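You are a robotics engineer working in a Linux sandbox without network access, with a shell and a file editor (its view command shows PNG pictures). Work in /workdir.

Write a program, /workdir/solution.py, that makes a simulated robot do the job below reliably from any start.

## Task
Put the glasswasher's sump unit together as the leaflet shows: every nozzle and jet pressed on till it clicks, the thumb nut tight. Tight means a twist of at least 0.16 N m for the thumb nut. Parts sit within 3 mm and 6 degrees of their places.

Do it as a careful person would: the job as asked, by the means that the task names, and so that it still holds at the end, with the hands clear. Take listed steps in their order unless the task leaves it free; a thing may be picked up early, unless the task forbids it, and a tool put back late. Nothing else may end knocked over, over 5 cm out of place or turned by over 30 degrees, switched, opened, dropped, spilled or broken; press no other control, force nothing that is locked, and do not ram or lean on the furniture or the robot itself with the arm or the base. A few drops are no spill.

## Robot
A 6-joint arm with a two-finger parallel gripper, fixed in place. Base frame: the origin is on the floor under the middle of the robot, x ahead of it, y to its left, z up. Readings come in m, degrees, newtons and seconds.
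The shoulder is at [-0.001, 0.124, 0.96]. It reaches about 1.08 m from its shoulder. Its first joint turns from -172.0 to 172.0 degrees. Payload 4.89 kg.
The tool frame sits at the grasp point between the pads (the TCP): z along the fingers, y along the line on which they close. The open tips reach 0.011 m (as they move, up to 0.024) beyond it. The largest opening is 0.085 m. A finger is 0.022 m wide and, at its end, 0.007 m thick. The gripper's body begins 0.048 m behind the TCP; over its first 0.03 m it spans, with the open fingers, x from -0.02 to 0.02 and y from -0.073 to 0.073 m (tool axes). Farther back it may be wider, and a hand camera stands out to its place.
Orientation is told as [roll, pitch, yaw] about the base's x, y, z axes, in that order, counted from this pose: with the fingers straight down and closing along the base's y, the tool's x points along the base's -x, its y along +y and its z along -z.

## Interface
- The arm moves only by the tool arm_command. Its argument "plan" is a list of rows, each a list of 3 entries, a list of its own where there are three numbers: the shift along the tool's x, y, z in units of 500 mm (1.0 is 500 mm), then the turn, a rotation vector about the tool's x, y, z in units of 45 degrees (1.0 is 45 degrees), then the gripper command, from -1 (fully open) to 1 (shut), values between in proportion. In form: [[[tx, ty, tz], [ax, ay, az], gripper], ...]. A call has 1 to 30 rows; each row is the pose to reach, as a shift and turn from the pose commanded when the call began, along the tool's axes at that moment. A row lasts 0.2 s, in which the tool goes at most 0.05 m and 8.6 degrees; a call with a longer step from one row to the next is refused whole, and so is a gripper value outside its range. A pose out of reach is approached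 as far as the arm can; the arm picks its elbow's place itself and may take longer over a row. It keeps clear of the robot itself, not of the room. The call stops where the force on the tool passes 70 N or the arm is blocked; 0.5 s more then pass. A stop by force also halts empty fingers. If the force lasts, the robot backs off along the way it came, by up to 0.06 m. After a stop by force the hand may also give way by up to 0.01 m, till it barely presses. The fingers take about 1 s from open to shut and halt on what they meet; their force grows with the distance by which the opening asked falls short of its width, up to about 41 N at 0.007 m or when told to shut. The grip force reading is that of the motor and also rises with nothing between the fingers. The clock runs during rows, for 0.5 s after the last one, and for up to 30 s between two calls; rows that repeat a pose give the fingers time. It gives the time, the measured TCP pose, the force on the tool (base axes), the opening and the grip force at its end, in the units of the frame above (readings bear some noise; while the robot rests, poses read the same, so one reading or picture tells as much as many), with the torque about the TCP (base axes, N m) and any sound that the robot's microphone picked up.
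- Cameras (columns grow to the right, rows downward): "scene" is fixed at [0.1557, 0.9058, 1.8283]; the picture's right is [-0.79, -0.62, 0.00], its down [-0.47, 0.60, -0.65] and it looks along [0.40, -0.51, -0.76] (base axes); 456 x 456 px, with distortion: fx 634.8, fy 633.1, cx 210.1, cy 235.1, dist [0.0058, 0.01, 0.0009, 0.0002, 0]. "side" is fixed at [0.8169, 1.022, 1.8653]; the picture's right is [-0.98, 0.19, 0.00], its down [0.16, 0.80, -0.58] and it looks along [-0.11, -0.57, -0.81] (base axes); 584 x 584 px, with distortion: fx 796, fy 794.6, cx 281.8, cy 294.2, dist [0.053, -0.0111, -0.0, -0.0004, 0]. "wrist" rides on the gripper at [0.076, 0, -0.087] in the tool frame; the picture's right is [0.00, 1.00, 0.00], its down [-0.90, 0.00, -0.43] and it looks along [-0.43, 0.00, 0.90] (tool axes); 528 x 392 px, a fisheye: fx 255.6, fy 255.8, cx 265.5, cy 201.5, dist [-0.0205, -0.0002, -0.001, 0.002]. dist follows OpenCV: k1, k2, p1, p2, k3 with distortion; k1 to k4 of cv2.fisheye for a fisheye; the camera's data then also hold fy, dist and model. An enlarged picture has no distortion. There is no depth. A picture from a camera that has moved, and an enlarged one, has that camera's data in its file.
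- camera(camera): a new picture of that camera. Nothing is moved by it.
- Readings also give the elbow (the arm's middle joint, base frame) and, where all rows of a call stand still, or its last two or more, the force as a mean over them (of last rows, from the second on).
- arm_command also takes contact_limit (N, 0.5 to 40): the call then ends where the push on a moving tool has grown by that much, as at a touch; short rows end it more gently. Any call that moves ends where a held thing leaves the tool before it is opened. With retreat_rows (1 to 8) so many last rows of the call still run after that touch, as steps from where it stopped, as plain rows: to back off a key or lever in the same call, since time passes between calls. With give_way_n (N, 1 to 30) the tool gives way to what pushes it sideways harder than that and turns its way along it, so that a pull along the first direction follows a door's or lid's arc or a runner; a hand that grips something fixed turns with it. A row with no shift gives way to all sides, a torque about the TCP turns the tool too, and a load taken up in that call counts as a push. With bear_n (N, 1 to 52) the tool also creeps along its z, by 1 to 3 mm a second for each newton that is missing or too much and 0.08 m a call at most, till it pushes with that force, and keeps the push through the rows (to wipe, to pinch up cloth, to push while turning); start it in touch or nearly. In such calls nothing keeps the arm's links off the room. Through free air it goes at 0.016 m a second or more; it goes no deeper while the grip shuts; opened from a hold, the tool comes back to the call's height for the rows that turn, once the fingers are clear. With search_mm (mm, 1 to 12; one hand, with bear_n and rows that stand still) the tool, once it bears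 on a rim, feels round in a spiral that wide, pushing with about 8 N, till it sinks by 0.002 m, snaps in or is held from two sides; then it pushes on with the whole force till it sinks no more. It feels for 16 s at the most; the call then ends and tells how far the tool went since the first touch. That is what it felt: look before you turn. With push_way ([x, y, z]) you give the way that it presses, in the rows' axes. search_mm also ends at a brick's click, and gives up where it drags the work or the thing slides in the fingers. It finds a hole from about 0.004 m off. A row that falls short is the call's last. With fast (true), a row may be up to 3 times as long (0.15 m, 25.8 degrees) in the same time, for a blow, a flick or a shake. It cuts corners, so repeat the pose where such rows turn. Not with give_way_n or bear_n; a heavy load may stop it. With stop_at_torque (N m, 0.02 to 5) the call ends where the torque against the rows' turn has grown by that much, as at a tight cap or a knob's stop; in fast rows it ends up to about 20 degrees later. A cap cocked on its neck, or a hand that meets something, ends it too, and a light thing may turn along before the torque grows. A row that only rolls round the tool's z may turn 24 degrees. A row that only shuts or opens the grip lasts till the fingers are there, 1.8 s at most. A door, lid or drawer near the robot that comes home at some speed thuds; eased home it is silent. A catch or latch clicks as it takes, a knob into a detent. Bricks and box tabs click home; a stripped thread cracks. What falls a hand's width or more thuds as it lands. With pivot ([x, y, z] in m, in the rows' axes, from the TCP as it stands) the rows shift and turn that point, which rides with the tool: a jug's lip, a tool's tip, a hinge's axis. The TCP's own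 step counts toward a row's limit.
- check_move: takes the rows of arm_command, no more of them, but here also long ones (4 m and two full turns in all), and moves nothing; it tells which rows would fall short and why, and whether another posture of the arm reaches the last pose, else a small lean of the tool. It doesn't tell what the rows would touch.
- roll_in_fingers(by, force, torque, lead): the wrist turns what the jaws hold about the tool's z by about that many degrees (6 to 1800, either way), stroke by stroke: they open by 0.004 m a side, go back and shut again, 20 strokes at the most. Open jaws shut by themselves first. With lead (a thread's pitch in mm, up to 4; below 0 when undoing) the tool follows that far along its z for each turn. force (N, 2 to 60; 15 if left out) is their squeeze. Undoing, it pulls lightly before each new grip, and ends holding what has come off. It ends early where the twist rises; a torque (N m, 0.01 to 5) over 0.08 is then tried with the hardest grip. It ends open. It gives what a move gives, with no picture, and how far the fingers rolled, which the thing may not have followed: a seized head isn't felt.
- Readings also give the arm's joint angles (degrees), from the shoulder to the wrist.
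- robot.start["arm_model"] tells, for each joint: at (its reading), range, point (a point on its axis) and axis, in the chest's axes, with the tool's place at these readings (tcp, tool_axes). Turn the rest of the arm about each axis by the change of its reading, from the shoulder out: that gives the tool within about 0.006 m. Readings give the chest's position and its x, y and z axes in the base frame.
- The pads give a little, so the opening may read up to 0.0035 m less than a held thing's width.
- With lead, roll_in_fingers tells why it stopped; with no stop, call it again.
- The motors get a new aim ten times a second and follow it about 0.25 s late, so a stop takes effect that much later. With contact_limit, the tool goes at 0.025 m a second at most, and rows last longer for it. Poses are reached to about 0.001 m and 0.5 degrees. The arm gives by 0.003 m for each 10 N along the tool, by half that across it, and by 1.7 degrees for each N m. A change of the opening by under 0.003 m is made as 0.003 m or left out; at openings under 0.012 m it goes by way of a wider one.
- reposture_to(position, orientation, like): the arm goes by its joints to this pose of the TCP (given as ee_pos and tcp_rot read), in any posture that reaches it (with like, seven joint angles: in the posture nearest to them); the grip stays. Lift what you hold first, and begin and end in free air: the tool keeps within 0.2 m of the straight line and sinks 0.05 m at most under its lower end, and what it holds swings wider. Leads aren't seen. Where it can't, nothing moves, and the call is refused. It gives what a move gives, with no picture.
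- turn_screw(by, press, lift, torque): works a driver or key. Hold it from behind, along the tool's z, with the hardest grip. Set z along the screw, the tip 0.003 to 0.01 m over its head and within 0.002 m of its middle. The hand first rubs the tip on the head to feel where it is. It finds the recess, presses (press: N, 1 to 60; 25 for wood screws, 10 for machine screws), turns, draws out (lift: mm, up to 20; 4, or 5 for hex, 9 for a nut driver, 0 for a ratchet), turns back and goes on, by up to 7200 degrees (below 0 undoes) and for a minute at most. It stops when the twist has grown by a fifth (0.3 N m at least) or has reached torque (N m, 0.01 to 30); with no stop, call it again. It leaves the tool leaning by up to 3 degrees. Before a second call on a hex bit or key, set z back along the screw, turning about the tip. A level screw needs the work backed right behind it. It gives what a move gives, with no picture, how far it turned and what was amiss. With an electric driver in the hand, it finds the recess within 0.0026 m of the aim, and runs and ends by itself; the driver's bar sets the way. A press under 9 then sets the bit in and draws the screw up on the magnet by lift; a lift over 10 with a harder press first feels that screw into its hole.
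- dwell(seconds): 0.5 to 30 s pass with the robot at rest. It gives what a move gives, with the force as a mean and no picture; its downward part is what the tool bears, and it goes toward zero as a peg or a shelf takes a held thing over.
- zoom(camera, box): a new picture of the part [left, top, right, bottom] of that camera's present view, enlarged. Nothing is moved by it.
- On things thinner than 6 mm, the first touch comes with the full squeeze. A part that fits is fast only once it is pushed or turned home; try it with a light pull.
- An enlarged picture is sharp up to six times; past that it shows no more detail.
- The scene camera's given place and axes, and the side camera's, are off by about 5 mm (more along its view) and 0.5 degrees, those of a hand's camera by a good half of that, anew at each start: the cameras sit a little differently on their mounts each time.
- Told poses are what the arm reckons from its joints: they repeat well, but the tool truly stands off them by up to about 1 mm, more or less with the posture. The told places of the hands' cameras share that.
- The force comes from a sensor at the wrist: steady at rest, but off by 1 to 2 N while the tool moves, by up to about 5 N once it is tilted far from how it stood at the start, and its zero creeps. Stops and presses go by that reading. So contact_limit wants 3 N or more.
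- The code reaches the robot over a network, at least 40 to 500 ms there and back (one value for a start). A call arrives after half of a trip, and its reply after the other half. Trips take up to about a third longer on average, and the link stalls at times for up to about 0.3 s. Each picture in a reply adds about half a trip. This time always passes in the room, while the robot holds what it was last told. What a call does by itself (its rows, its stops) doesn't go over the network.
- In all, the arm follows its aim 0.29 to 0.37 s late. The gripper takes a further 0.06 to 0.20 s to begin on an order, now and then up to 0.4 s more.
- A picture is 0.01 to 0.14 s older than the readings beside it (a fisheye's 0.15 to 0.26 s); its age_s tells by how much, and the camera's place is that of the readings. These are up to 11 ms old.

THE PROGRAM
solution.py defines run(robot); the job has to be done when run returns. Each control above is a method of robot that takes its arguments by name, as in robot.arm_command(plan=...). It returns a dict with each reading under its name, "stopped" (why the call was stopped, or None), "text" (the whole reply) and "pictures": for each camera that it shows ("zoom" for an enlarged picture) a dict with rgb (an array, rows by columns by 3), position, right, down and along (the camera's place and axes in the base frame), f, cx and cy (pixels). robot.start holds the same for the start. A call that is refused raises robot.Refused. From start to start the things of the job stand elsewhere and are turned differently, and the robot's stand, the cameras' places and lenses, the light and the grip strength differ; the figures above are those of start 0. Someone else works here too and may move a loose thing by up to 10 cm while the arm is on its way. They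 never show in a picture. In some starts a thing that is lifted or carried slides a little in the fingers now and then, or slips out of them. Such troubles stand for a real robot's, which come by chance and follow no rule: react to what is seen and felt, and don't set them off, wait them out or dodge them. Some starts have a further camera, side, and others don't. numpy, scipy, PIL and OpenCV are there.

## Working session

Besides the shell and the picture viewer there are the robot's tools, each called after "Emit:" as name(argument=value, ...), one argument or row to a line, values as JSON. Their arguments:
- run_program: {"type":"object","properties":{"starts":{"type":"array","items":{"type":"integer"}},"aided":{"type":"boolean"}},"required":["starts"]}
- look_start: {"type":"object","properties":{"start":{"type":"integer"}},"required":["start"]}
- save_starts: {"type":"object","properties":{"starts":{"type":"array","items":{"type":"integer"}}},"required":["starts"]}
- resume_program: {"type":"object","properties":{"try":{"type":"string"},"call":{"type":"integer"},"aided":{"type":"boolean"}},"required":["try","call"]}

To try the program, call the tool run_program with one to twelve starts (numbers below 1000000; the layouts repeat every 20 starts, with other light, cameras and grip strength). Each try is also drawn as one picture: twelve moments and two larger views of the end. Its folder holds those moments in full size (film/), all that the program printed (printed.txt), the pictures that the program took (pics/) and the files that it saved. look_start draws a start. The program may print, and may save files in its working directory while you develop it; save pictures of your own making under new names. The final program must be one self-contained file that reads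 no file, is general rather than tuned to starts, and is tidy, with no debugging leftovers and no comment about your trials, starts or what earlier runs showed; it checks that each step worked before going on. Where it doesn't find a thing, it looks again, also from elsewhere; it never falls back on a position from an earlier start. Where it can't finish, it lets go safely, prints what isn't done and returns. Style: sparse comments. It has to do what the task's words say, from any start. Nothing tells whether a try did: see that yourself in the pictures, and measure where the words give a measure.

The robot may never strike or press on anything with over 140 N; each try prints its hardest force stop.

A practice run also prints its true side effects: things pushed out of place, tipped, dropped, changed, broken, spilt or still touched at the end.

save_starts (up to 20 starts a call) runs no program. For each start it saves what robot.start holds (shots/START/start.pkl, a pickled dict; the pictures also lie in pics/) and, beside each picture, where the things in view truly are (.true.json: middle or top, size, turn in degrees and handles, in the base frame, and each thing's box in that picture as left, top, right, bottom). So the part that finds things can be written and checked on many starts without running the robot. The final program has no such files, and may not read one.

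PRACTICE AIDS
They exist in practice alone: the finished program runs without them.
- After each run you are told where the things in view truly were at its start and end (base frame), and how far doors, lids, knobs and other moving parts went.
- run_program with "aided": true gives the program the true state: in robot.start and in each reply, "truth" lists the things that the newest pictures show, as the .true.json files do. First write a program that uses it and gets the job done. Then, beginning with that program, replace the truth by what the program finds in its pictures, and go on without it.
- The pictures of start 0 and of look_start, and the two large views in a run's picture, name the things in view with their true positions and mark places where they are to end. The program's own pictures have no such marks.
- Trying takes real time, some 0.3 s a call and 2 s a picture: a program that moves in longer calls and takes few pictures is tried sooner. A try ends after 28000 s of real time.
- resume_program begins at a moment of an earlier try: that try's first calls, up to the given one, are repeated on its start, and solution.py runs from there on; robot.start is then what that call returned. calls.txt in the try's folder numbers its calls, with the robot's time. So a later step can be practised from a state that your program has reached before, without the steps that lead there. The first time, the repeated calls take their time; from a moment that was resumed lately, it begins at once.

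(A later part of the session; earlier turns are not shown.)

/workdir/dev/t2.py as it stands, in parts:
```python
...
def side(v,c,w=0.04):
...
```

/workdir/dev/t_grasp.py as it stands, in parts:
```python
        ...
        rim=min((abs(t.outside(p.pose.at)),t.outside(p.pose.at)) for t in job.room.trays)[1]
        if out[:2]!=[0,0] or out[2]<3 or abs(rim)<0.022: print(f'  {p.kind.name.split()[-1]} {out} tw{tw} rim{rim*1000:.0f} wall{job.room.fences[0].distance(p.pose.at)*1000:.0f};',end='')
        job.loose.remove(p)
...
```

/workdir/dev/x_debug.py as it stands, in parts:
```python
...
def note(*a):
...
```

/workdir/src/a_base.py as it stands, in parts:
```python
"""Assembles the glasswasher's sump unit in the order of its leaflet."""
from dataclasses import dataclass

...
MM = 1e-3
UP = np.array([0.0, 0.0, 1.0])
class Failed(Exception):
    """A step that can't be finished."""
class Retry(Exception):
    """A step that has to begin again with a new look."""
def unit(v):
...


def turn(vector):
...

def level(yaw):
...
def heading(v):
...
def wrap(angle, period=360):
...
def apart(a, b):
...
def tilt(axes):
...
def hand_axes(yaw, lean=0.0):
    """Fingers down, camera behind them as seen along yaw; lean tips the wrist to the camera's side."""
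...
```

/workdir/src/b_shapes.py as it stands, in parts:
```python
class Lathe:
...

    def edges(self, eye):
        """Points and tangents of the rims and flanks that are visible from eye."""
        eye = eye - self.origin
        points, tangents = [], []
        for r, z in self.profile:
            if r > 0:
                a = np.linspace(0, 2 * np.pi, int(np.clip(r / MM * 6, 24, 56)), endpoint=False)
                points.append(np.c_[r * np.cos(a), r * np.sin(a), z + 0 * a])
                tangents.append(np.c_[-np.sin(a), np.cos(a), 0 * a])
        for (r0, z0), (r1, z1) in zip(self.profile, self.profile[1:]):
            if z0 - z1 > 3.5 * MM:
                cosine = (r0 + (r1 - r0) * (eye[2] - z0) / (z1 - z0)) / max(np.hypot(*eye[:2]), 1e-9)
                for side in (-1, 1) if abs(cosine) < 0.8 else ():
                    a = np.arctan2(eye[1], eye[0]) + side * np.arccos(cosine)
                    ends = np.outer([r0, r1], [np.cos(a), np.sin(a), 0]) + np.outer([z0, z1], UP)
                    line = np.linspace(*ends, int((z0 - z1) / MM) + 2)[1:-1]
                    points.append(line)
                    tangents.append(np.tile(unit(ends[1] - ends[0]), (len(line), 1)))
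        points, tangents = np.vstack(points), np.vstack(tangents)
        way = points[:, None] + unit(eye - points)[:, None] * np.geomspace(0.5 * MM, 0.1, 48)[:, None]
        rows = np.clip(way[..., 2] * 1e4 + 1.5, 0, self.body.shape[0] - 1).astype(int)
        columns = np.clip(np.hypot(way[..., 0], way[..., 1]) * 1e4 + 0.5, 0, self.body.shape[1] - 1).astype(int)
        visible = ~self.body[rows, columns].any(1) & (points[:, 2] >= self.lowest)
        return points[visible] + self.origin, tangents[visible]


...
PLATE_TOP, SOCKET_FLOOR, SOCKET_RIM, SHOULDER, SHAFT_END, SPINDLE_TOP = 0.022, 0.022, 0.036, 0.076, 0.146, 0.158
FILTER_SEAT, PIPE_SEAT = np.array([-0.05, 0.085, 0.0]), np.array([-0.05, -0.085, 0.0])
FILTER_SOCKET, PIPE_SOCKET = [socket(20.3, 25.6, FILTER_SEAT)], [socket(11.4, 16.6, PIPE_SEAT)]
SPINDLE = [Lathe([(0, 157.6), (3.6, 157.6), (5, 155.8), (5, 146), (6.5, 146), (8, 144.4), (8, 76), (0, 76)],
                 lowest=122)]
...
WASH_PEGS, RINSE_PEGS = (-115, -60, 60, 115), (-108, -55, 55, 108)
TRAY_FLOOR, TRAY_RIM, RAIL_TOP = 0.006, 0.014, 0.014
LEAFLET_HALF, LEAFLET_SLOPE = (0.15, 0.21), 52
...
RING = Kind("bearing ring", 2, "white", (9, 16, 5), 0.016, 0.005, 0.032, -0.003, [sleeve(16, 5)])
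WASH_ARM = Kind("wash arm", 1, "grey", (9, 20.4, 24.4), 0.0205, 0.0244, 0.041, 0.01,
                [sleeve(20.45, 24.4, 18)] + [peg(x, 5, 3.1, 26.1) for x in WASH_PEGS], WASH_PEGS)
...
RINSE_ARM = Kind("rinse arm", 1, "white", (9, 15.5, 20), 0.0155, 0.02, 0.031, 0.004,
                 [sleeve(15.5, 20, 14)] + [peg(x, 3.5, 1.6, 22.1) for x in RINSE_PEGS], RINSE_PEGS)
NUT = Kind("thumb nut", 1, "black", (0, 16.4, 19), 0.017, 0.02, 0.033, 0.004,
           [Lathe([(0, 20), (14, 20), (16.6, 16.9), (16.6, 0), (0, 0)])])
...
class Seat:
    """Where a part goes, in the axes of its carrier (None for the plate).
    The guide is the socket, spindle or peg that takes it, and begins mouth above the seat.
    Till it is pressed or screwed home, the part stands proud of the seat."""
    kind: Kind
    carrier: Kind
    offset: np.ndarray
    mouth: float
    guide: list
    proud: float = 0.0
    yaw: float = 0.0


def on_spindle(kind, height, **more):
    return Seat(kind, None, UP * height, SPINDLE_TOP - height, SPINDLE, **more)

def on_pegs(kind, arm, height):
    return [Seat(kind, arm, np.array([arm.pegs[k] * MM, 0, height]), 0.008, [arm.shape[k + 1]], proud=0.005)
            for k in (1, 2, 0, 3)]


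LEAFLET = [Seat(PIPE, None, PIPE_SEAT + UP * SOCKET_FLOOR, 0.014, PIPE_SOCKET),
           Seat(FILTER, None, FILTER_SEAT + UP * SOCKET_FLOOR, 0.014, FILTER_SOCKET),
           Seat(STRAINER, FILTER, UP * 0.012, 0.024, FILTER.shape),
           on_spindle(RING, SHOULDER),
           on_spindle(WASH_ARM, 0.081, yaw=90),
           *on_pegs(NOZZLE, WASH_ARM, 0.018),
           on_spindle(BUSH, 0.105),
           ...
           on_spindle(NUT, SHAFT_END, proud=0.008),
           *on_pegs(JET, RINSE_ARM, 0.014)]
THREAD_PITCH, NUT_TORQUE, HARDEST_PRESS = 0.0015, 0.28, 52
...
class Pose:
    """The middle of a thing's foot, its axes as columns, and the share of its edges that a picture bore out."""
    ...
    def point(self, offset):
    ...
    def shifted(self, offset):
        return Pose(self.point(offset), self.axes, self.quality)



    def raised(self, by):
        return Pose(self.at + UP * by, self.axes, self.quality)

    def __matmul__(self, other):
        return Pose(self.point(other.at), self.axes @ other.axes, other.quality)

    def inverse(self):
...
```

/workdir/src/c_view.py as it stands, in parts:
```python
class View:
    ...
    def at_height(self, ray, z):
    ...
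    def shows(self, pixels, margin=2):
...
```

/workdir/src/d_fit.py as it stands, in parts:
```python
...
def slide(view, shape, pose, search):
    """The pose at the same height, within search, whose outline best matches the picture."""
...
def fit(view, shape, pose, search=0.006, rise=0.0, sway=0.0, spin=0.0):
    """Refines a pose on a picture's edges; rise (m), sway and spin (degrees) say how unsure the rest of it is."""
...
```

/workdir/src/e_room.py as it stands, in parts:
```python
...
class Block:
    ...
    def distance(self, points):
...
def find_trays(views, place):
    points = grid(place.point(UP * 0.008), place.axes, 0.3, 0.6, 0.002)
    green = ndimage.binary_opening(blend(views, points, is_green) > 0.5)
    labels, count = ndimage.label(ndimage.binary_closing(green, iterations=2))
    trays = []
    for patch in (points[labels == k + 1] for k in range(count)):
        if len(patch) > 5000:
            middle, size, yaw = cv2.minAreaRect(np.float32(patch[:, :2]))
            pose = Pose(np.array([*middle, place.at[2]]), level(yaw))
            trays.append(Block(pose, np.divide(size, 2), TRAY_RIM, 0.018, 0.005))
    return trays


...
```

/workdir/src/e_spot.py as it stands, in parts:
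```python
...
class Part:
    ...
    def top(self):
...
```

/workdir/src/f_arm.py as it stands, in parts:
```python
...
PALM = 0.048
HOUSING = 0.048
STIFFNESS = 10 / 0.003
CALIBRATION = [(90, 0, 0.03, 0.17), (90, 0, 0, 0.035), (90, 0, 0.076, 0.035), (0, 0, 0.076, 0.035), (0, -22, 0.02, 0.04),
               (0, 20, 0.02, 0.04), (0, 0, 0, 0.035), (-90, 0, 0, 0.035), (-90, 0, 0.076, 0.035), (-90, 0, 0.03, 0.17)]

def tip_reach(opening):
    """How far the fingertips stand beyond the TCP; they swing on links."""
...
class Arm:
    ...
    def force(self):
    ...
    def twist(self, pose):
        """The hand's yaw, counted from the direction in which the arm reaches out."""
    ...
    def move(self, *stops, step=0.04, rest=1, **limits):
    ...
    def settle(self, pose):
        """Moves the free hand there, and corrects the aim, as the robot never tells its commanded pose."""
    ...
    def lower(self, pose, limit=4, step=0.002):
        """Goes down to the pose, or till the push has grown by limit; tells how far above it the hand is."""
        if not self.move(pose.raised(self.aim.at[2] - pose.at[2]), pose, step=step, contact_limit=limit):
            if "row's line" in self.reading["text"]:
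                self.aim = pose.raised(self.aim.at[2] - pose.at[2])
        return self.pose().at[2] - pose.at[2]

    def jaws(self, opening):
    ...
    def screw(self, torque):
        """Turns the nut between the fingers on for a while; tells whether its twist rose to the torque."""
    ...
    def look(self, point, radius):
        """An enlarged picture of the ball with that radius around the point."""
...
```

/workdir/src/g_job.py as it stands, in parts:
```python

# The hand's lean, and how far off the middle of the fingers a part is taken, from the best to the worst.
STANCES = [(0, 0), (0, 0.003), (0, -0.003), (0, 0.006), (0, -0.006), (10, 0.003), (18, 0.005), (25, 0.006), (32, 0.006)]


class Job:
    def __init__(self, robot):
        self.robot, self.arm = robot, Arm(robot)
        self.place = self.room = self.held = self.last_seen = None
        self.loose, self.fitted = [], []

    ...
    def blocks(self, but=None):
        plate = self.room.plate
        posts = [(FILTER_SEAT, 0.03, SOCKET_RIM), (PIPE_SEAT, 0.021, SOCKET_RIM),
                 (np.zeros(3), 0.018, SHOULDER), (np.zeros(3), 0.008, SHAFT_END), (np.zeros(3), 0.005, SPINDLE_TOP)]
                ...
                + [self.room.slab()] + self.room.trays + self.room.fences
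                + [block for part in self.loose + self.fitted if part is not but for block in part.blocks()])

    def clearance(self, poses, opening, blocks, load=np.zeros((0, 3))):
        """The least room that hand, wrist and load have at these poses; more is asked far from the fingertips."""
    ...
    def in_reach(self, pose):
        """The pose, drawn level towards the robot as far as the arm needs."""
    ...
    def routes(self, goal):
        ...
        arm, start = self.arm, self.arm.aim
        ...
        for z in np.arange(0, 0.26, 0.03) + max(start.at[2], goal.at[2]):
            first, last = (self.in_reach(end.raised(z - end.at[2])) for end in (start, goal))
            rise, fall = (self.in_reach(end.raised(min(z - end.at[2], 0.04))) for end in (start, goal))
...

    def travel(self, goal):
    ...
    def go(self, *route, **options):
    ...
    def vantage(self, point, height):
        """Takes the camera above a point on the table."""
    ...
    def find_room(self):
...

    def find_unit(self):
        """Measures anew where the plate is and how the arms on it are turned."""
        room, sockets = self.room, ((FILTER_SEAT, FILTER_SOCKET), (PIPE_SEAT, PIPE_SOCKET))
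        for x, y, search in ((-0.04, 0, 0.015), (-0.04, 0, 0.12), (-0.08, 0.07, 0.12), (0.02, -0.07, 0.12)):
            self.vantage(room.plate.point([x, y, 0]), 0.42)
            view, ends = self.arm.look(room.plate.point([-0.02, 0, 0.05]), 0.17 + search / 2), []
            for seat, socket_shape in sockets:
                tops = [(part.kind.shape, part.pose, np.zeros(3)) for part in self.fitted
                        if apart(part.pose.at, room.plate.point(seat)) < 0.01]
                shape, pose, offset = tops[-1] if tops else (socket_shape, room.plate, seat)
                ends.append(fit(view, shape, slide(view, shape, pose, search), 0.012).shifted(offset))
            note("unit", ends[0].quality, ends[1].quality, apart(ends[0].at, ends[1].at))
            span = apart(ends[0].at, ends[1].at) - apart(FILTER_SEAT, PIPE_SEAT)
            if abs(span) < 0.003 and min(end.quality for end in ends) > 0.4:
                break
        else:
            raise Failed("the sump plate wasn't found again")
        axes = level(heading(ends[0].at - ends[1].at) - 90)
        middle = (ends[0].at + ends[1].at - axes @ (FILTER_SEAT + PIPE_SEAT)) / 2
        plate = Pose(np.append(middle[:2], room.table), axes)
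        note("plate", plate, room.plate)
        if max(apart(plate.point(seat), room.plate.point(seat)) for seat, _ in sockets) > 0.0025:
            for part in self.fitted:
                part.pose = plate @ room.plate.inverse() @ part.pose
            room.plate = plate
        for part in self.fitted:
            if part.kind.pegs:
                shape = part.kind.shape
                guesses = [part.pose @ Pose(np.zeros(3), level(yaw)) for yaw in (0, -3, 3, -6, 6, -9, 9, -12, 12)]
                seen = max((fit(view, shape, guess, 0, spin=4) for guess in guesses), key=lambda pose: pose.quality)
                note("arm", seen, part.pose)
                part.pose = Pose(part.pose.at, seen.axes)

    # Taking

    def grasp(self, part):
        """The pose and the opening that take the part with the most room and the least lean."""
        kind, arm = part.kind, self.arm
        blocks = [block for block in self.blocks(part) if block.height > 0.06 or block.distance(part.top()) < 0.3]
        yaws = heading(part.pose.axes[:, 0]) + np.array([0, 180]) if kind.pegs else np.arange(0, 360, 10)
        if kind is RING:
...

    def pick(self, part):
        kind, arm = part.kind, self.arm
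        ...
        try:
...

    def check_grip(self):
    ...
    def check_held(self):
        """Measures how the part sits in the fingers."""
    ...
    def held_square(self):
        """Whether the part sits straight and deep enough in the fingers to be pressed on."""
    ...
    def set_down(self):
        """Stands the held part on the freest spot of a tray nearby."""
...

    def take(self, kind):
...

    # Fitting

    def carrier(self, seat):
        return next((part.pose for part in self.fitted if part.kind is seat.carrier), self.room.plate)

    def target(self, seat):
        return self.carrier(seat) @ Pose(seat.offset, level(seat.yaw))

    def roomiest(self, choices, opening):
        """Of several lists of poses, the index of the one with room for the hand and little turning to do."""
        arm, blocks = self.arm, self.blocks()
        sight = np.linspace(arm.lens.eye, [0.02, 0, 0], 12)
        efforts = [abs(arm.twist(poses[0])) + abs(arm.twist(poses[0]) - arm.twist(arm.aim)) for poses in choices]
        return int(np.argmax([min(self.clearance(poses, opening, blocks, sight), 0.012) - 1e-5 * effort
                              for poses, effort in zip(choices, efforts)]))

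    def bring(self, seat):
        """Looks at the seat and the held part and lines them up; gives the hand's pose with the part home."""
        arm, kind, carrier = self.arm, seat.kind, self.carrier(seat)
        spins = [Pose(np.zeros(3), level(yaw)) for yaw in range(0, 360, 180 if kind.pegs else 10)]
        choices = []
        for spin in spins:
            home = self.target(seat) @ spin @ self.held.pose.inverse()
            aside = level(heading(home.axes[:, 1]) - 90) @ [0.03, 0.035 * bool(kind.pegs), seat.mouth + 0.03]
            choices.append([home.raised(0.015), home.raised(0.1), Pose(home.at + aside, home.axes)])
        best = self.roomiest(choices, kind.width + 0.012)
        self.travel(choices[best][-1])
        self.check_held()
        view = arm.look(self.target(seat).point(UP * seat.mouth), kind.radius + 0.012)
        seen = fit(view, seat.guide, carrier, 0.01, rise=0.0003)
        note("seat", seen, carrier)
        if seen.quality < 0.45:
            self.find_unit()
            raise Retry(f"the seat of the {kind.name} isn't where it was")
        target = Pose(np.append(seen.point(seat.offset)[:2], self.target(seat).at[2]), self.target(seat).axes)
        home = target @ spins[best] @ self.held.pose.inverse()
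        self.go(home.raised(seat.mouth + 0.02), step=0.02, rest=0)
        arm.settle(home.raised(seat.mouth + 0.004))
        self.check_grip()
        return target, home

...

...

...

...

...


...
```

View /workdir/dev/a.png

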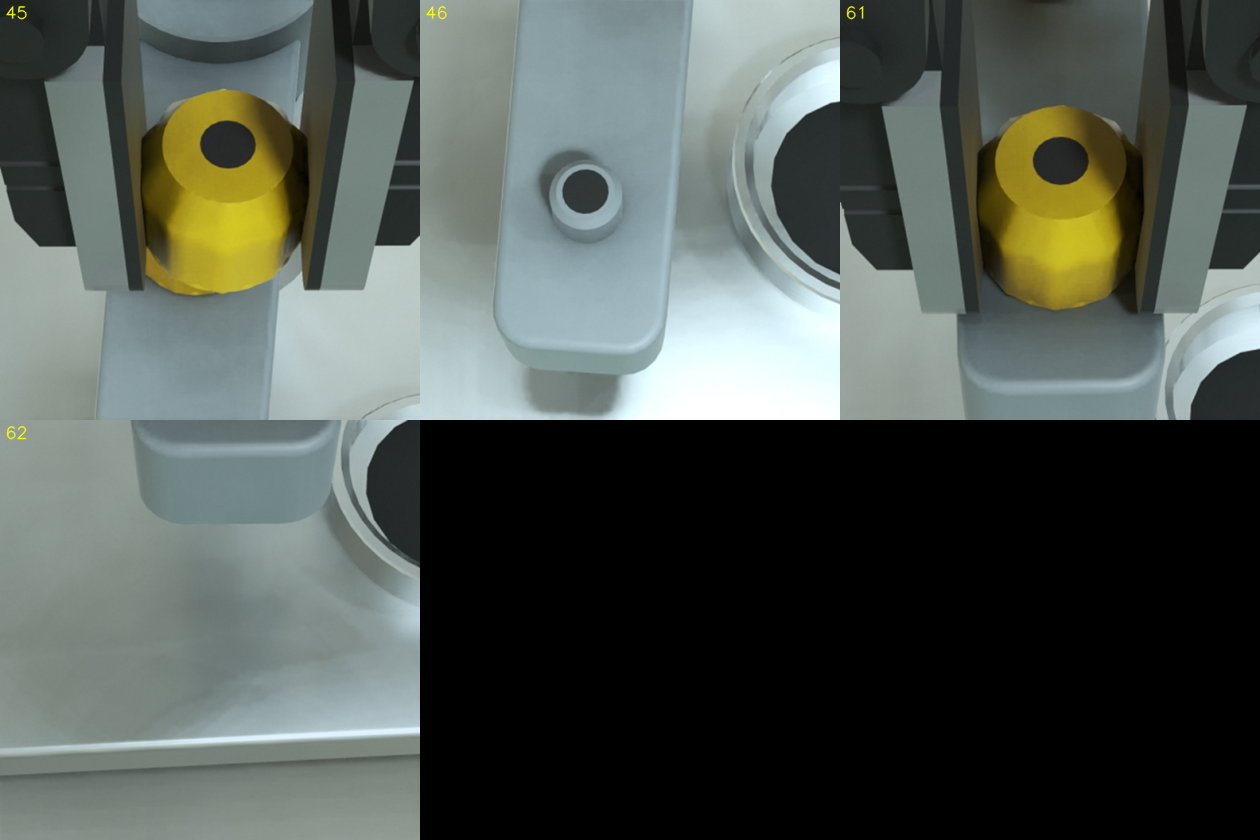

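```bash
cd /workdir && python3 - <<'EOF'
import re
def sub(f,a,b):
    s=open(f).read(); assert s.count(a)==1,(f,a,s.count(a)); open(f,'w').write(s.replace(a,b))
f='src/b_shapes.py'
sub(f,"TRAY_FLOOR, TRAY_RIM, RAIL_TOP = 0.006, 0.014, 0.014","TRAY_FLOOR, TRAY_RIM, RAIL_TOP = 0.006, 0.015, 0.014")
sub(f,'''    def edges(self, eye):''','''    def moved(self, offset):
        other = copy(self)
        other.origin = self.origin + offset
        return other

    def edges(self, eye):''')
sub(f,'''the part stands proud of the seat."""''','''the part stands proud of the seat.
    An arm tips on the spindle by sag degrees when one of its pegs is pushed."""''')
sub(f,'''    yaw: float = 0.0

''','''    yaw: float = 0.0
    sag: float = 0.0

''')
sub(f,'''def on_pegs(kind, arm, height):
    return [Seat(kind, arm, np.array([arm.pegs[k] * MM, 0, height]), 0.008, [arm.shape[k + 1]], proud=0.005)
            for k in (1, 2, 0, 3)]''','''def on_pegs(kind, arm, height, sag):
    return [Seat(kind, arm, np.array([arm.pegs[k] * MM, 0, height]), 0.008, [arm.shape[k + 1]], proud=0.008,
                 sag=sag * np.sign(arm.pegs[k])) for k in (1, 2, 0, 3)]''')
sub(f,"WASH_ARM, 0.018)","WASH_ARM, 0.018, 4.5)")
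sub(f,"RINSE_ARM, 0.014)","RINSE_ARM, 0.014, 2.0)")
sub(f,"self.quality)\n\n\n\n    def raised","self.quality)\n\n    def raised")
sub(f,'''    def __matmul__''','''    def at_height(self, z):
        return self.raised(z - self.at[2])

    def swung(self, pivot, yaw):
        return Pose(pivot + level(yaw) @ (self.at - pivot), level(yaw) @ self.axes, self.quality)

    def __matmul__''')
sub('src/a_base.py',"from dataclasses","from copy import copy\nfrom dataclasses")
sub('src/e_room.py',"np.divide(size, 2), TRAY_RIM, 0.018, 0.005","np.divide(size, 2) - 0.0015, TRAY_RIM, 0.017, 0.004")
sub('src/f_arm.py','''        if not self.move(pose.raised(self.aim.at[2] - pose.at[2]), pose, step=step, contact_limit=limit):
            if "row's line" in self.reading["text"]:
                self.aim = pose.raised(self.aim.at[2] - pose.at[2])''','''        if not self.move(pose.at_height(self.aim.at[2]), pose, step=step, contact_limit=limit):
            if "row's line" in self.reading["text"]:
                self.aim = pose.at_height(self.aim.at[2])''')
s=open('src/g_job.py').read()
head=s[:s.index("    def find_unit(self):")]
head=head.replace('''# The hand's lean, and how far off the middle of the fingers a part is taken, from the best to the worst.
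STANCES = [(0, 0), (0, 0.003), (0, -0.003), (0, 0.006), (0, -0.006), (10, 0.003), (18, 0.005), (25, 0.006), (32, 0.006)]
''','''# From the best to the worst: the hand's lean, how far off the fingers' middle a part is taken, and whether by its top.
STANCES = [(0, 0, False), (0, 0.003, False), (0, -0.003, False), (0, 0.006, False), (0, -0.006, False), (0, 0, True),
           (10, 0.003, False), (18, 0.005, False), (25, 0.006, False), (32, 0.006, False)]
''').replace("self.loose, self.fitted = [], []","self.loose, self.fitted = [], {}")
head=head.replace("for part in self.loose + self.fitted if part is not but for","for part in parts if part is not but for").replace("        plate = self.room.plate\n        posts","        plate, parts = self.room.plate, [*self.loose, *self.fitted.values()]\n        posts")
head=head.replace("end.raised(z - end.at[2])","end.at_height(z)")
tail='''    def find_unit(self):
        """Measures anew where the plate is and how the arms on it are turned."""
        room, sockets = self.room, ((FILTER_SEAT, FILTER_SOCKET), (PIPE_SEAT, PIPE_SOCKET))
        for x, y, search in ((-0.04, 0, 0.015), (-0.04, 0, 0.12), (-0.08, 0.07, 0.12), (0.02, -0.07, 0.12)):
            self.vantage(room.plate.point([x, y, 0]), 0.42)
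            view, ends = self.arm.look(room.plate.point([0, 0, 0.08]), 0.16 + search / 2), []
            for seat, socket_shape in sockets:
                tops = [(part.kind.shape, part.pose, np.zeros(3)) for part in self.fitted.values()
                        if apart(part.pose.at, room.plate.point(seat)) < 0.01]
                shape, pose, offset = tops[-1] if tops else (socket_shape, room.plate, seat)
                ends.append(fit(view, shape, slide(view, shape, pose, search), 0.012).shifted(offset))
            note("unit", ends[0].quality, ends[1].quality, apart(ends[0].at, ends[1].at))
            span = apart(ends[0].at, ends[1].at) - apart(FILTER_SEAT, PIPE_SEAT)
            if abs(span) < 0.003 and min(end.quality for end in ends) > 0.4:
                break
        else:
            raise Failed("the sump plate wasn't found again")
        axes = level(heading(ends[0].at - ends[1].at) - 90)
        middle = (ends[0].at + ends[1].at - axes @ (FILTER_SEAT + PIPE_SEAT)) / 2
        plate = Pose(middle, axes).at_height(room.table)
        note("plate", plate, room.plate)
        if max(apart(plate.point(seat), room.plate.point(seat)) for seat, _ in sockets) > 0.0025:
            for part in self.fitted.values():
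                part.pose = plate @ room.plate.inverse() @ part.pose
            room.plate = plate
        for part in self.fitted.values():
            if part.kind.pegs:
                self.find_swing(view, part)
        return view

    def find_swing(self, view, rotor):
        """Measures how an arm is turned on the spindle."""
        shape = [seat.kind.shape[0].moved(seat.offset) if seat in self.fitted else seat.guide[0]
                 for seat in LEAFLET if seat.carrier is rotor.kind]
        best = Pose(rotor.pose.at, rotor.pose.axes, 0.35)
        for yaw in sorted(np.arange(-60, 61, 2), key=abs):
            seen = fit(view, shape, rotor.pose.swung(rotor.pose.at, yaw), 0.002, spin=3)
            best = max(best, seen, key=lambda pose: pose.quality)
            if best.quality > 0.6 and abs(yaw) > 4:
                break
        note("swing", best, rotor.pose)
        self.swing(rotor.kind, wrap(heading(best.axes[:, 0]) - heading(rotor.pose.axes[:, 0])))

    def swing(self, kind, yaw):
        """Notes that an arm has turned on the spindle, with all that is on it."""
        for seat, part in self.fitted.items():
            if kind in (seat.kind, seat.carrier):
                part.pose = part.pose.swung(self.room.plate.at, yaw)

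    # Taking

    def grasp(self, part):
        """The pose and the opening that take the part with the most room and the least lean."""
        kind, arm = part.kind, self.arm
        blocks = [block for block in self.blocks(part) if block.height > 0.06 or block.distance(part.top()) < 0.3]
        yaws = heading(part.pose.axes[:, 0]) + np.array([0, 180]) if kind.pegs else np.arange(0, 360, 10)
        if kind is RING:
            yaws = heading(self.place.axes[:, 0]) + np.array([-10, 0, 10, 170, 180, 190])
        options = []
        for lean, inset, by_top in STANCES[:1] if kind.pegs else STANCES:
            hold_at = kind.height - 0.005 if by_top else kind.hold_at
            tips = part.pose.at + UP * (hold_at + (0.011 - inset) * np.sin(np.radians(lean)))
            for yaw in yaws:
                axes = hand_axes(yaw, lean)
                pose = Pose(tips - axes @ [inset, 0, tip_reach(kind.width)], axes)
                shut = self.clearance([pose], kind.width, blocks)
                for gap in (0.007, 0.003) if shut > 0 else ():
                    opening = kind.width + 2 * gap
                    free = min(shut, self.clearance([pose.raised(z) for z in (0, 0.02, 0.06)], opening, blocks))
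                    merit = min(free, 0.004) + 0.03 * min(free, 0.04) + 0.2 * (gap - abs(inset))
                    merit -= 6e-5 * lean + 0.0015 * by_top + 6e-6 * abs(arm.twist(pose))
                    options.append((merit, free, pose, opening))
            _, free, pose, opening = max(options, key=lambda option: option[0], default=(0, 0, None, None))
            if free > 0.003:
                break
        if free <= 0:
            raise Retry(f"there is no room to take the {kind.name}")
        note("grasp", round(tilt(-pose.axes)), ((pose.inverse() @ part.pose).at * 1000).round().tolist(), free)
        return pose, opening

'''+s[s.index("    def pick(self, part):"):s.index("    # Fitting")]+'''    # Fitting

    def carrier(self, seat):
        return next((part.pose for part in self.fitted.values() if part.kind is seat.carrier), self.room.plate)

    def target(self, seat):
        return self.carrier(seat) @ Pose(seat.offset, level(seat.yaw))

    def askew(self, kind):
        """By how many degrees an arm is turned out of the line that the leaflet shows."""
        seat = next(seat for seat in self.fitted if seat.kind is kind)
        return wrap(heading(self.fitted[seat].pose.axes[:, 0]) - heading(self.target(seat).axes[:, 0]), 180)

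    def roomiest(self, choices, opening):
        """Of several lists of poses, the index of the one with room for the hand and little turning to do."""
        arm, blocks = self.arm, self.blocks()
        sight = np.linspace(arm.lens.eye, [0.02, 0, 0], 12)
        efforts = [abs(arm.twist(poses[0])) + abs(arm.twist(poses[0]) - arm.twist(arm.aim)) for poses in choices]
        return int(np.argmax([min(self.clearance(poses, opening, blocks, sight), 0.012) - 1e-5 * effort
                              for poses, effort in zip(choices, efforts)]))

    def bring(self, seat):
        """Looks at the held part and at its seat; gives the part's pose when it is home."""
        arm, kind, carrier = self.arm, seat.kind, self.carrier(seat)
        in_line = heading(self.held.pose.axes[1]) - 90
        yaws = (0, 180) if kind.pegs else (-in_line, 180 - in_line) if seat.sag else range(0, 360, 10)
        targets = [self.target(seat) @ Pose(np.zeros(3), level(yaw)) for yaw in yaws]
        choices = []
        for target in targets:
            home = target @ self.held.pose.inverse()
            aside = level(heading(home.axes[:, 1]) - 90) @ [0.03, 0.035 * bool(kind.pegs), seat.mouth + 0.03]
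            choices.append([home.raised(0.015), home.raised(0.1), Pose(home.at + aside, home.axes)])
        best = self.roomiest(choices, kind.width + 0.012)
        self.travel(choices[best][-1])
        self.check_held()
        view = arm.look(targets[best].point(UP * seat.mouth), kind.radius + 0.014)
        seen = fit(view, seat.guide, carrier, 0.012, rise=0.0003)
        note("seat", seen, carrier)
        if seen.quality < 0.45:
            self.find_unit()
            raise Retry(f"the seat of the {kind.name} isn't where it was")
        target = Pose(seen.point(seat.offset), targets[best].axes).at_height(targets[best].at[2])
        if seat.sag:
            hub = self.room.plate.at
            self.swing(seat.carrier, wrap(heading(target.at - hub) - heading(targets[best].at - hub)))
        return target

    def tipped(self, seat, target):
        """A part's pose on its peg, leaning as the arm does under a push."""
        along, across, _ = self.carrier(seat).axes.T * np.radians(seat.sag)
        return Pose(target.at + 0.01 * along, turn(across) @ target.axes)

    def insert(self, seat, home):
        """Lowers the part over its guide; where it catches on the rim, it is tried a little to each side."""
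        arm = self.arm
        self.go(home.raised(seat.mouth + 0.02), step=0.02, rest=0)
        arm.settle(home.raised(seat.mouth + 0.004))
        lowest = max(home.at[2], self.room.table + SPINDLE_TOP - PALM + 0.004) if seat.guide is SPINDLE else home.at[2]
        for k in range(14):
            self.check_grip()
            aim = Pose(home.at + level(137.5 * k)[:, 0] * 0.00045 * np.sqrt(k), home.axes)
            left = arm.lower(aim.at_height(lowest - 0.0015), step=0.003 if seat.mouth > 0.03 else 0.0015) - 0.0015
            note("left", left)
            if left < seat.proud + 0.003:
                return self.check_grip()
            self.go(arm.aim.raised(0.003), rest=0)
        self.go(home.raised(seat.mouth + 0.015), step=0.01)
        raise Retry(f"the {seat.kind.name} didn't go on")

    def press(self, home):
        """Pushes down in steps, against the arm's drift, till it clicks or the part slides in the fingers."""
        arm, clicks = self.arm, self.arm.clicks
        way = UP + DRIFT * unit((home.at - arm.base) * [1, 1, 0])
        for _ in range(14):
            before = arm.force()[2]
            push = 0.5 * (arm.pose().at - home.at) * [1, 1, 0] + way * (0.007 if before < 10 else 0.003)
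            if not arm.move(Pose(arm.aim.at - push, home.axes), step=0.004, rest=0) or arm.clicks > clicks:
                break
            if arm.force()[2] > HARDEST_PRESS or self.held and before > 12 and arm.force()[2] < before + 0.3:
                break
        self.go(home.at_height(arm.pose().at[2]), step=0.008, rest=0)
        note("clicked", arm.clicks - clicks)
        return arm.clicks > clicks

    def ease_off(self, seat, hand):
        """Lets the tipped arm rise till it is level."""
        self.go(hand.at_height(self.arm.pose().at[2] + np.radians(seat.sag) * seat.offset[0]), step=0.003)

    def let_go(self, top):
        """Opens the fingers gently and lifts them over the given height."""
        arm, width = self.arm, self.arm.width()
        for gap in (0.004, 0.012):
            arm.jaws(width + gap)
        self.held = None
        self.go(arm.aim.at_height(top + 0.04), step=0.02, rest=0)

    def fingertips_on(self, kind, pose):
        """The hand's pose with its shut fingertips on top of a part."""
        yaw = heading(self.arm.aim.axes[:, 1]) - heading(pose.axes[:, 1])
        return pose @ Pose(UP * (kind.height + tip_reach(0)), hand_axes(yaw))

    def press_on(self, seat, target):
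        """Presses a nozzle or jet home with the grip or, where that is too weak, with the fingertips."""
        arm, kind, grip = self.arm, seat.kind, self.held.pose.inverse()
        self.insert(seat, self.tipped(seat, target) @ grip)
        if self.press(self.tipped(seat, target) @ grip):
            yaw = -self.askew(seat.carrier)
            self.ease_off(seat, target.swung(self.room.plate.at, yaw * (abs(yaw) < 8)) @ grip)
            self.swing(seat.carrier, yaw * (abs(yaw) < 8))
            return self.let_go(target.at[2] + kind.height)
        self.ease_off(seat, target @ grip)
        self.check_held()
        if tilt((arm.pose() @ self.held.pose).axes) > 12:
            raise Retry(f"the {kind.name} turned in the fingers")
        self.let_go(target.at[2] + seat.proud + kind.height)
        standing = target.raised(seat.proud / 2)
        seen = fit(arm.look(standing.point(UP * kind.height), 0.025), kind.shape, standing, 0.006, rise=0.002)
        note("standing", seen, standing)
        if seen.quality < 0.35:
            raise Retry(f"the {kind.name} fell off its peg")
        arm.jaws(0)
        home = self.fingertips_on(kind, self.tipped(seat, target))
        arm.settle(home.raised(seat.proud + 0.004))
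        arm.lower(home)
        clicked = self.press(home)
        self.ease_off(seat, home)
        self.go(arm.aim.raised(0.02), step=0.005, rest=0)
        if not clicked:
            raise Failed(f"a {kind.name} doesn't click")

    def screw_on(self, seat, target):
        arm = self.arm
        self.insert(seat, target @ self.held.pose.inverse())
        tight = any(arm.screw(NUT_TORQUE) for _ in range(5))
        self.let_go(target.at[2] + seat.proud + NUT.height)
        arm.jaws(0)
        proud = arm.lower(self.fingertips_on(NUT, target).raised(-0.003)) - 0.003
        note("nut proud", proud)
        self.go(arm.aim.raised(0.02), step=0.01, rest=0)
        if not tight or proud > 0.003:
            raise Failed("the thumb nut doesn't get tight")

    def put(self, seat):
        kind = seat.kind
        if seat.proud and not self.held_square():
            self.pick(self.set_down())
        target = self.bring(seat)
        if seat.sag:
            self.press_on(seat, target)
        elif kind is NUT:
            self.screw_on(seat, target)
        else:
            self.insert(seat, target @ self.held.pose.inverse())
            self.let_go(target.at[2] + max(kind.height, seat.mouth))
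        part = self.fitted[seat] = Part(kind, self.target(seat))
        view = self.arm.look(part.top(), kind.radius + 0.015)
        note("done", fit(view, kind.shape[:1], part.pose, 0.004, rise=0.0003), part.pose)

    def straighten(self, kind):
        """Turns an arm back into line by its outermost nozzle or jet."""
        arm, yaw = self.arm, -self.askew(kind)
        knob = [part for seat, part in self.fitted.items() if seat.carrier is kind][-1]
        opening = arm.opening = knob.kind.width + 0.014
        grips = [knob.pose @ Pose(UP * (0.004 + tip_reach(knob.kind.width)), hand_axes(way)) for way in (0, 180)]
        arcs = [[grip.swung(self.room.plate.at, part) for part in np.linspace(0, yaw, 3 + int(abs(yaw)))] for grip in grips]
        arc = arcs[self.roomiest(arcs, opening)]
        self.travel(arc[0].raised(0.03))
        if arm.lower(arc[0], 3) > 0.002:
            raise Retry("the fingers met something")
        arm.jaws(0)
        self.go(*arc)
        self.swing(kind, yaw)
        self.let_go(knob.top()[2])

    def recover(self):
        """Lifts the hand till it and its load are clear."""
        arm, blocks, load = self.arm, self.blocks(), self.load()
        poses = [self.in_reach(arm.aim.raised(z)) for z in np.arange(0.02, 0.15, 0.01)]
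        arm.move(next((pose for pose in poses if self.clearance([pose], arm.opening, blocks, load) > 0.01), poses[1]),
                 step=0.01)

    def assemble(self):
        self.find_room()
        for seat in LEAFLET:
            for _ in range(5):
                try:
                    if not self.held:
                        self.take(seat.kind)
                    self.put(seat)
                    break
                except Retry as trouble:
                    note("RETRY", trouble)
                    print("Trying again:", trouble)
                    self.recover()
            else:
                raise Failed(f"the {seat.kind.name} couldn't be fitted")
        for _ in range(3):
            view = self.find_unit()
            askew = [kind for kind in (RINSE_ARM, WASH_ARM) if abs(self.askew(kind)) > 0.9]
            note("askew", [round(self.askew(kind), 1) for kind in (RINSE_ARM, WASH_ARM)])
            if not askew:
                break
            for kind in askew:
                self.straighten(kind)
        for part in self.fitted.values():
            note("final " + part.kind.name, fit(view, part.kind.shape[:1], part.pose, 0.004), part.pose)


def run(robot):
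    try:
        Job(robot).assemble()
    except Failed as failure:
        print("Not done:", failure)
'''
open('src/g_job.py','w').write(head+tail)
sub('src/f_arm.py',"STIFFNESS = 10 / 0.003\n","STIFFNESS = 10 / 0.003\nDRIFT = 0.1\n")
EOF
dev/build.sh dev/x_debug.py; cd dev; sed -i "s/if out\[:2\]!=\[0,0\] or out\[2\]<3 or abs(rim)<0.022/if len(out)<3 or out[0] or abs(out[1][0])>1 or out[2]<3/" t_grasp.py; timeout 550 python3 t_grasp.py
```

```text
== 0  pipe [25, [16.0, -0.0, 45.0], 8.2] tw-29 rim70 wall54;  nozzle [32, [8.0, 0.0, 28.0], 11.0] tw-53 rim54 wall68;  jet [32, [8.0, -0.0, 28.0], 21.7] tw-47 rim53 wall69;2
== 21  pipe [10, [7.0, 0.0, 47.0], 27.3] tw-63 rim-39 wall161;  nozzle [25, [8.0, -0.0, 28.0], 21.1] tw-53 rim53 wall99;  nozzle [18, [6.0, 0.0, 28.0], 17.1] tw-13 rim70 wall65;  jet [10, [4.0, 0.0, 28.0], 8.6] tw-45 rim39 wall148;  jet [18, [6.0, 0.0, 28.0], 4.5] tw-37 rim60 wall62;  jet [32, [8.0, 0.0, 28.0], 0.4] tw-56 rim86 wall36;2
== 22  pipe [18, [12.0, -0.0, 46.0], 21.3] tw-23 rim60 wall63;  nozzle [0, [-3.0, 0.0, 26.0], 2.2] tw45 rim-12 wall313;  nozzle [10, [4.0, -0.0, 28.0], 18.4] tw-9 rim50 wall74;  jet [0, [3.0, 0.0, 26.0], 3.3] tw-131 rim-10 wall272;  jet [10, [4.0, 0.0, 28.0], 8.3] tw-2 rim66 wall59;2
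== 23  pipe [25, [16.0, 0.0, 45.0], 12.4] tw-49 rim48 wall81;  nozzle [0, [6.0, 0.0, 26.0], 2.0] tw34 rim-12 wall219;  jet [25, [8.0, 0.0, 28.0], 13.0] tw-45 rim60 wall72;  jet [18, [6.0, -0.0, 28.0], 25.9] tw-13 rim69 wall70;2
== 25  pipe [32, [19.0, 0.0, 44.0], 25.1] tw-54 rim81 wall81;  strainer [25, [19.0, 0.0, 52.0], 6.8] tw-32 rim66 wall58;  nozzle [10, [4.0, 0.0, 28.0], 8.8] tw-48 rim48 wall153;  nozzle [32, [8.0, 0.0, 28.0], 24.9] tw-59 rim54 wall69;  nozzle [10, [4.0, 0.0, 28.0], 26.0] tw-4 rim57 wall105;  jet [25, [8.0, 0.0, 28.0], 19.2] tw-15 rim74 wall51;2
== 27  strainer [18, [14.0, 0.0, 53.0], 9.1] tw-29 rim57 wall66;  nozzle [0, [-3.0, 0.0, 26.0], 4.6] tw2 rim47 wall83;  bush [0, [-3.0, 0.0, 27.0], 4.0] tw-19 rim-18 wall770;  jet [10, [4.0, 0.0, 28.0], 8.9] tw0 rim60 wall66;  jet [25, [8.0, 0.0, 28.0], 6.5] tw-29 rim98 wall28;2
== 28  pipe [32, [19.0, -0.0, 44.0], 25.6] tw-54 rim71 wall69;  strainer [25, [19.0, 0.0, 52.0], 36.2] tw3 rim117 wall205;  nozzle [32, [8.0, 0.0, 28.0], 16.6] tw-48 rim93 wall47;  bush [0, [0.0, 0.0, 35.0], 2.1] tw-14 rim-23 wall731;  jet [25, [8.0, 0.0, 28.0], 9.9] tw-34 rim87 wall53;2
== 33  strainer [10, [8.0, 0.0, 53.0], 5.4] tw-6 rim68 wall56;  nozzle [10, [4.0, -0.0, 28.0], 11.8] tw-17 rim74 wall94;  bush [0, [0.0, 0.0, 35.0], 2.0] tw1 rim-19 wall722;  jet [10, [4.0, 0.0, 28.0], 5.5] tw1 rim68 wall56;2
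== 34  pipe [25, [16.0, 0.0, 45.0], 15.3] tw-46 rim46 wall77;  strainer [32, [22.0, 0.0, 50.0], 23.3] tw-56 rim66 wall84;  jet [32, [8.0, 0.0, 28.0], 1.3] tw32 rim-13 wall136;2
== 35  strainer [10, [8.0, 0.0, 53.0], 10.3] tw-13 rim63 wall61;  nozzle [25, [8.0, 0.0, 28.0], 9.8] tw-34 rim75 wall47;  jet [0, [-6.0, 0.0, 26.0], 2.9] tw43 rim10 wall222;  jet [25, [8.0, 0.0, 28.0], 17.4] tw-31 rim79 wall44;1
== 37  strainer [18, [14.0, -0.0, 53.0], 26.7] tw-24 rim54 wall72;1
== 39  pipe [25, [16.0, 0.0, 45.0], 18.6] tw-39 rim46 wall76;  nozzle [0, [0.0, 0.0, 35.0], 2.0] tw4 rim-17 wall146;  nozzle [10, [4.0, 0.0, 28.0], 10.9] tw-44 rim90 wall159;  nozzle [10, [4.0, 0.0, 28.0], 27.1] tw-6 rim62 wall90;  jet [25, [8.0, -0.0, 28.0], 4.5] tw-54 rim49 wall72;2
```

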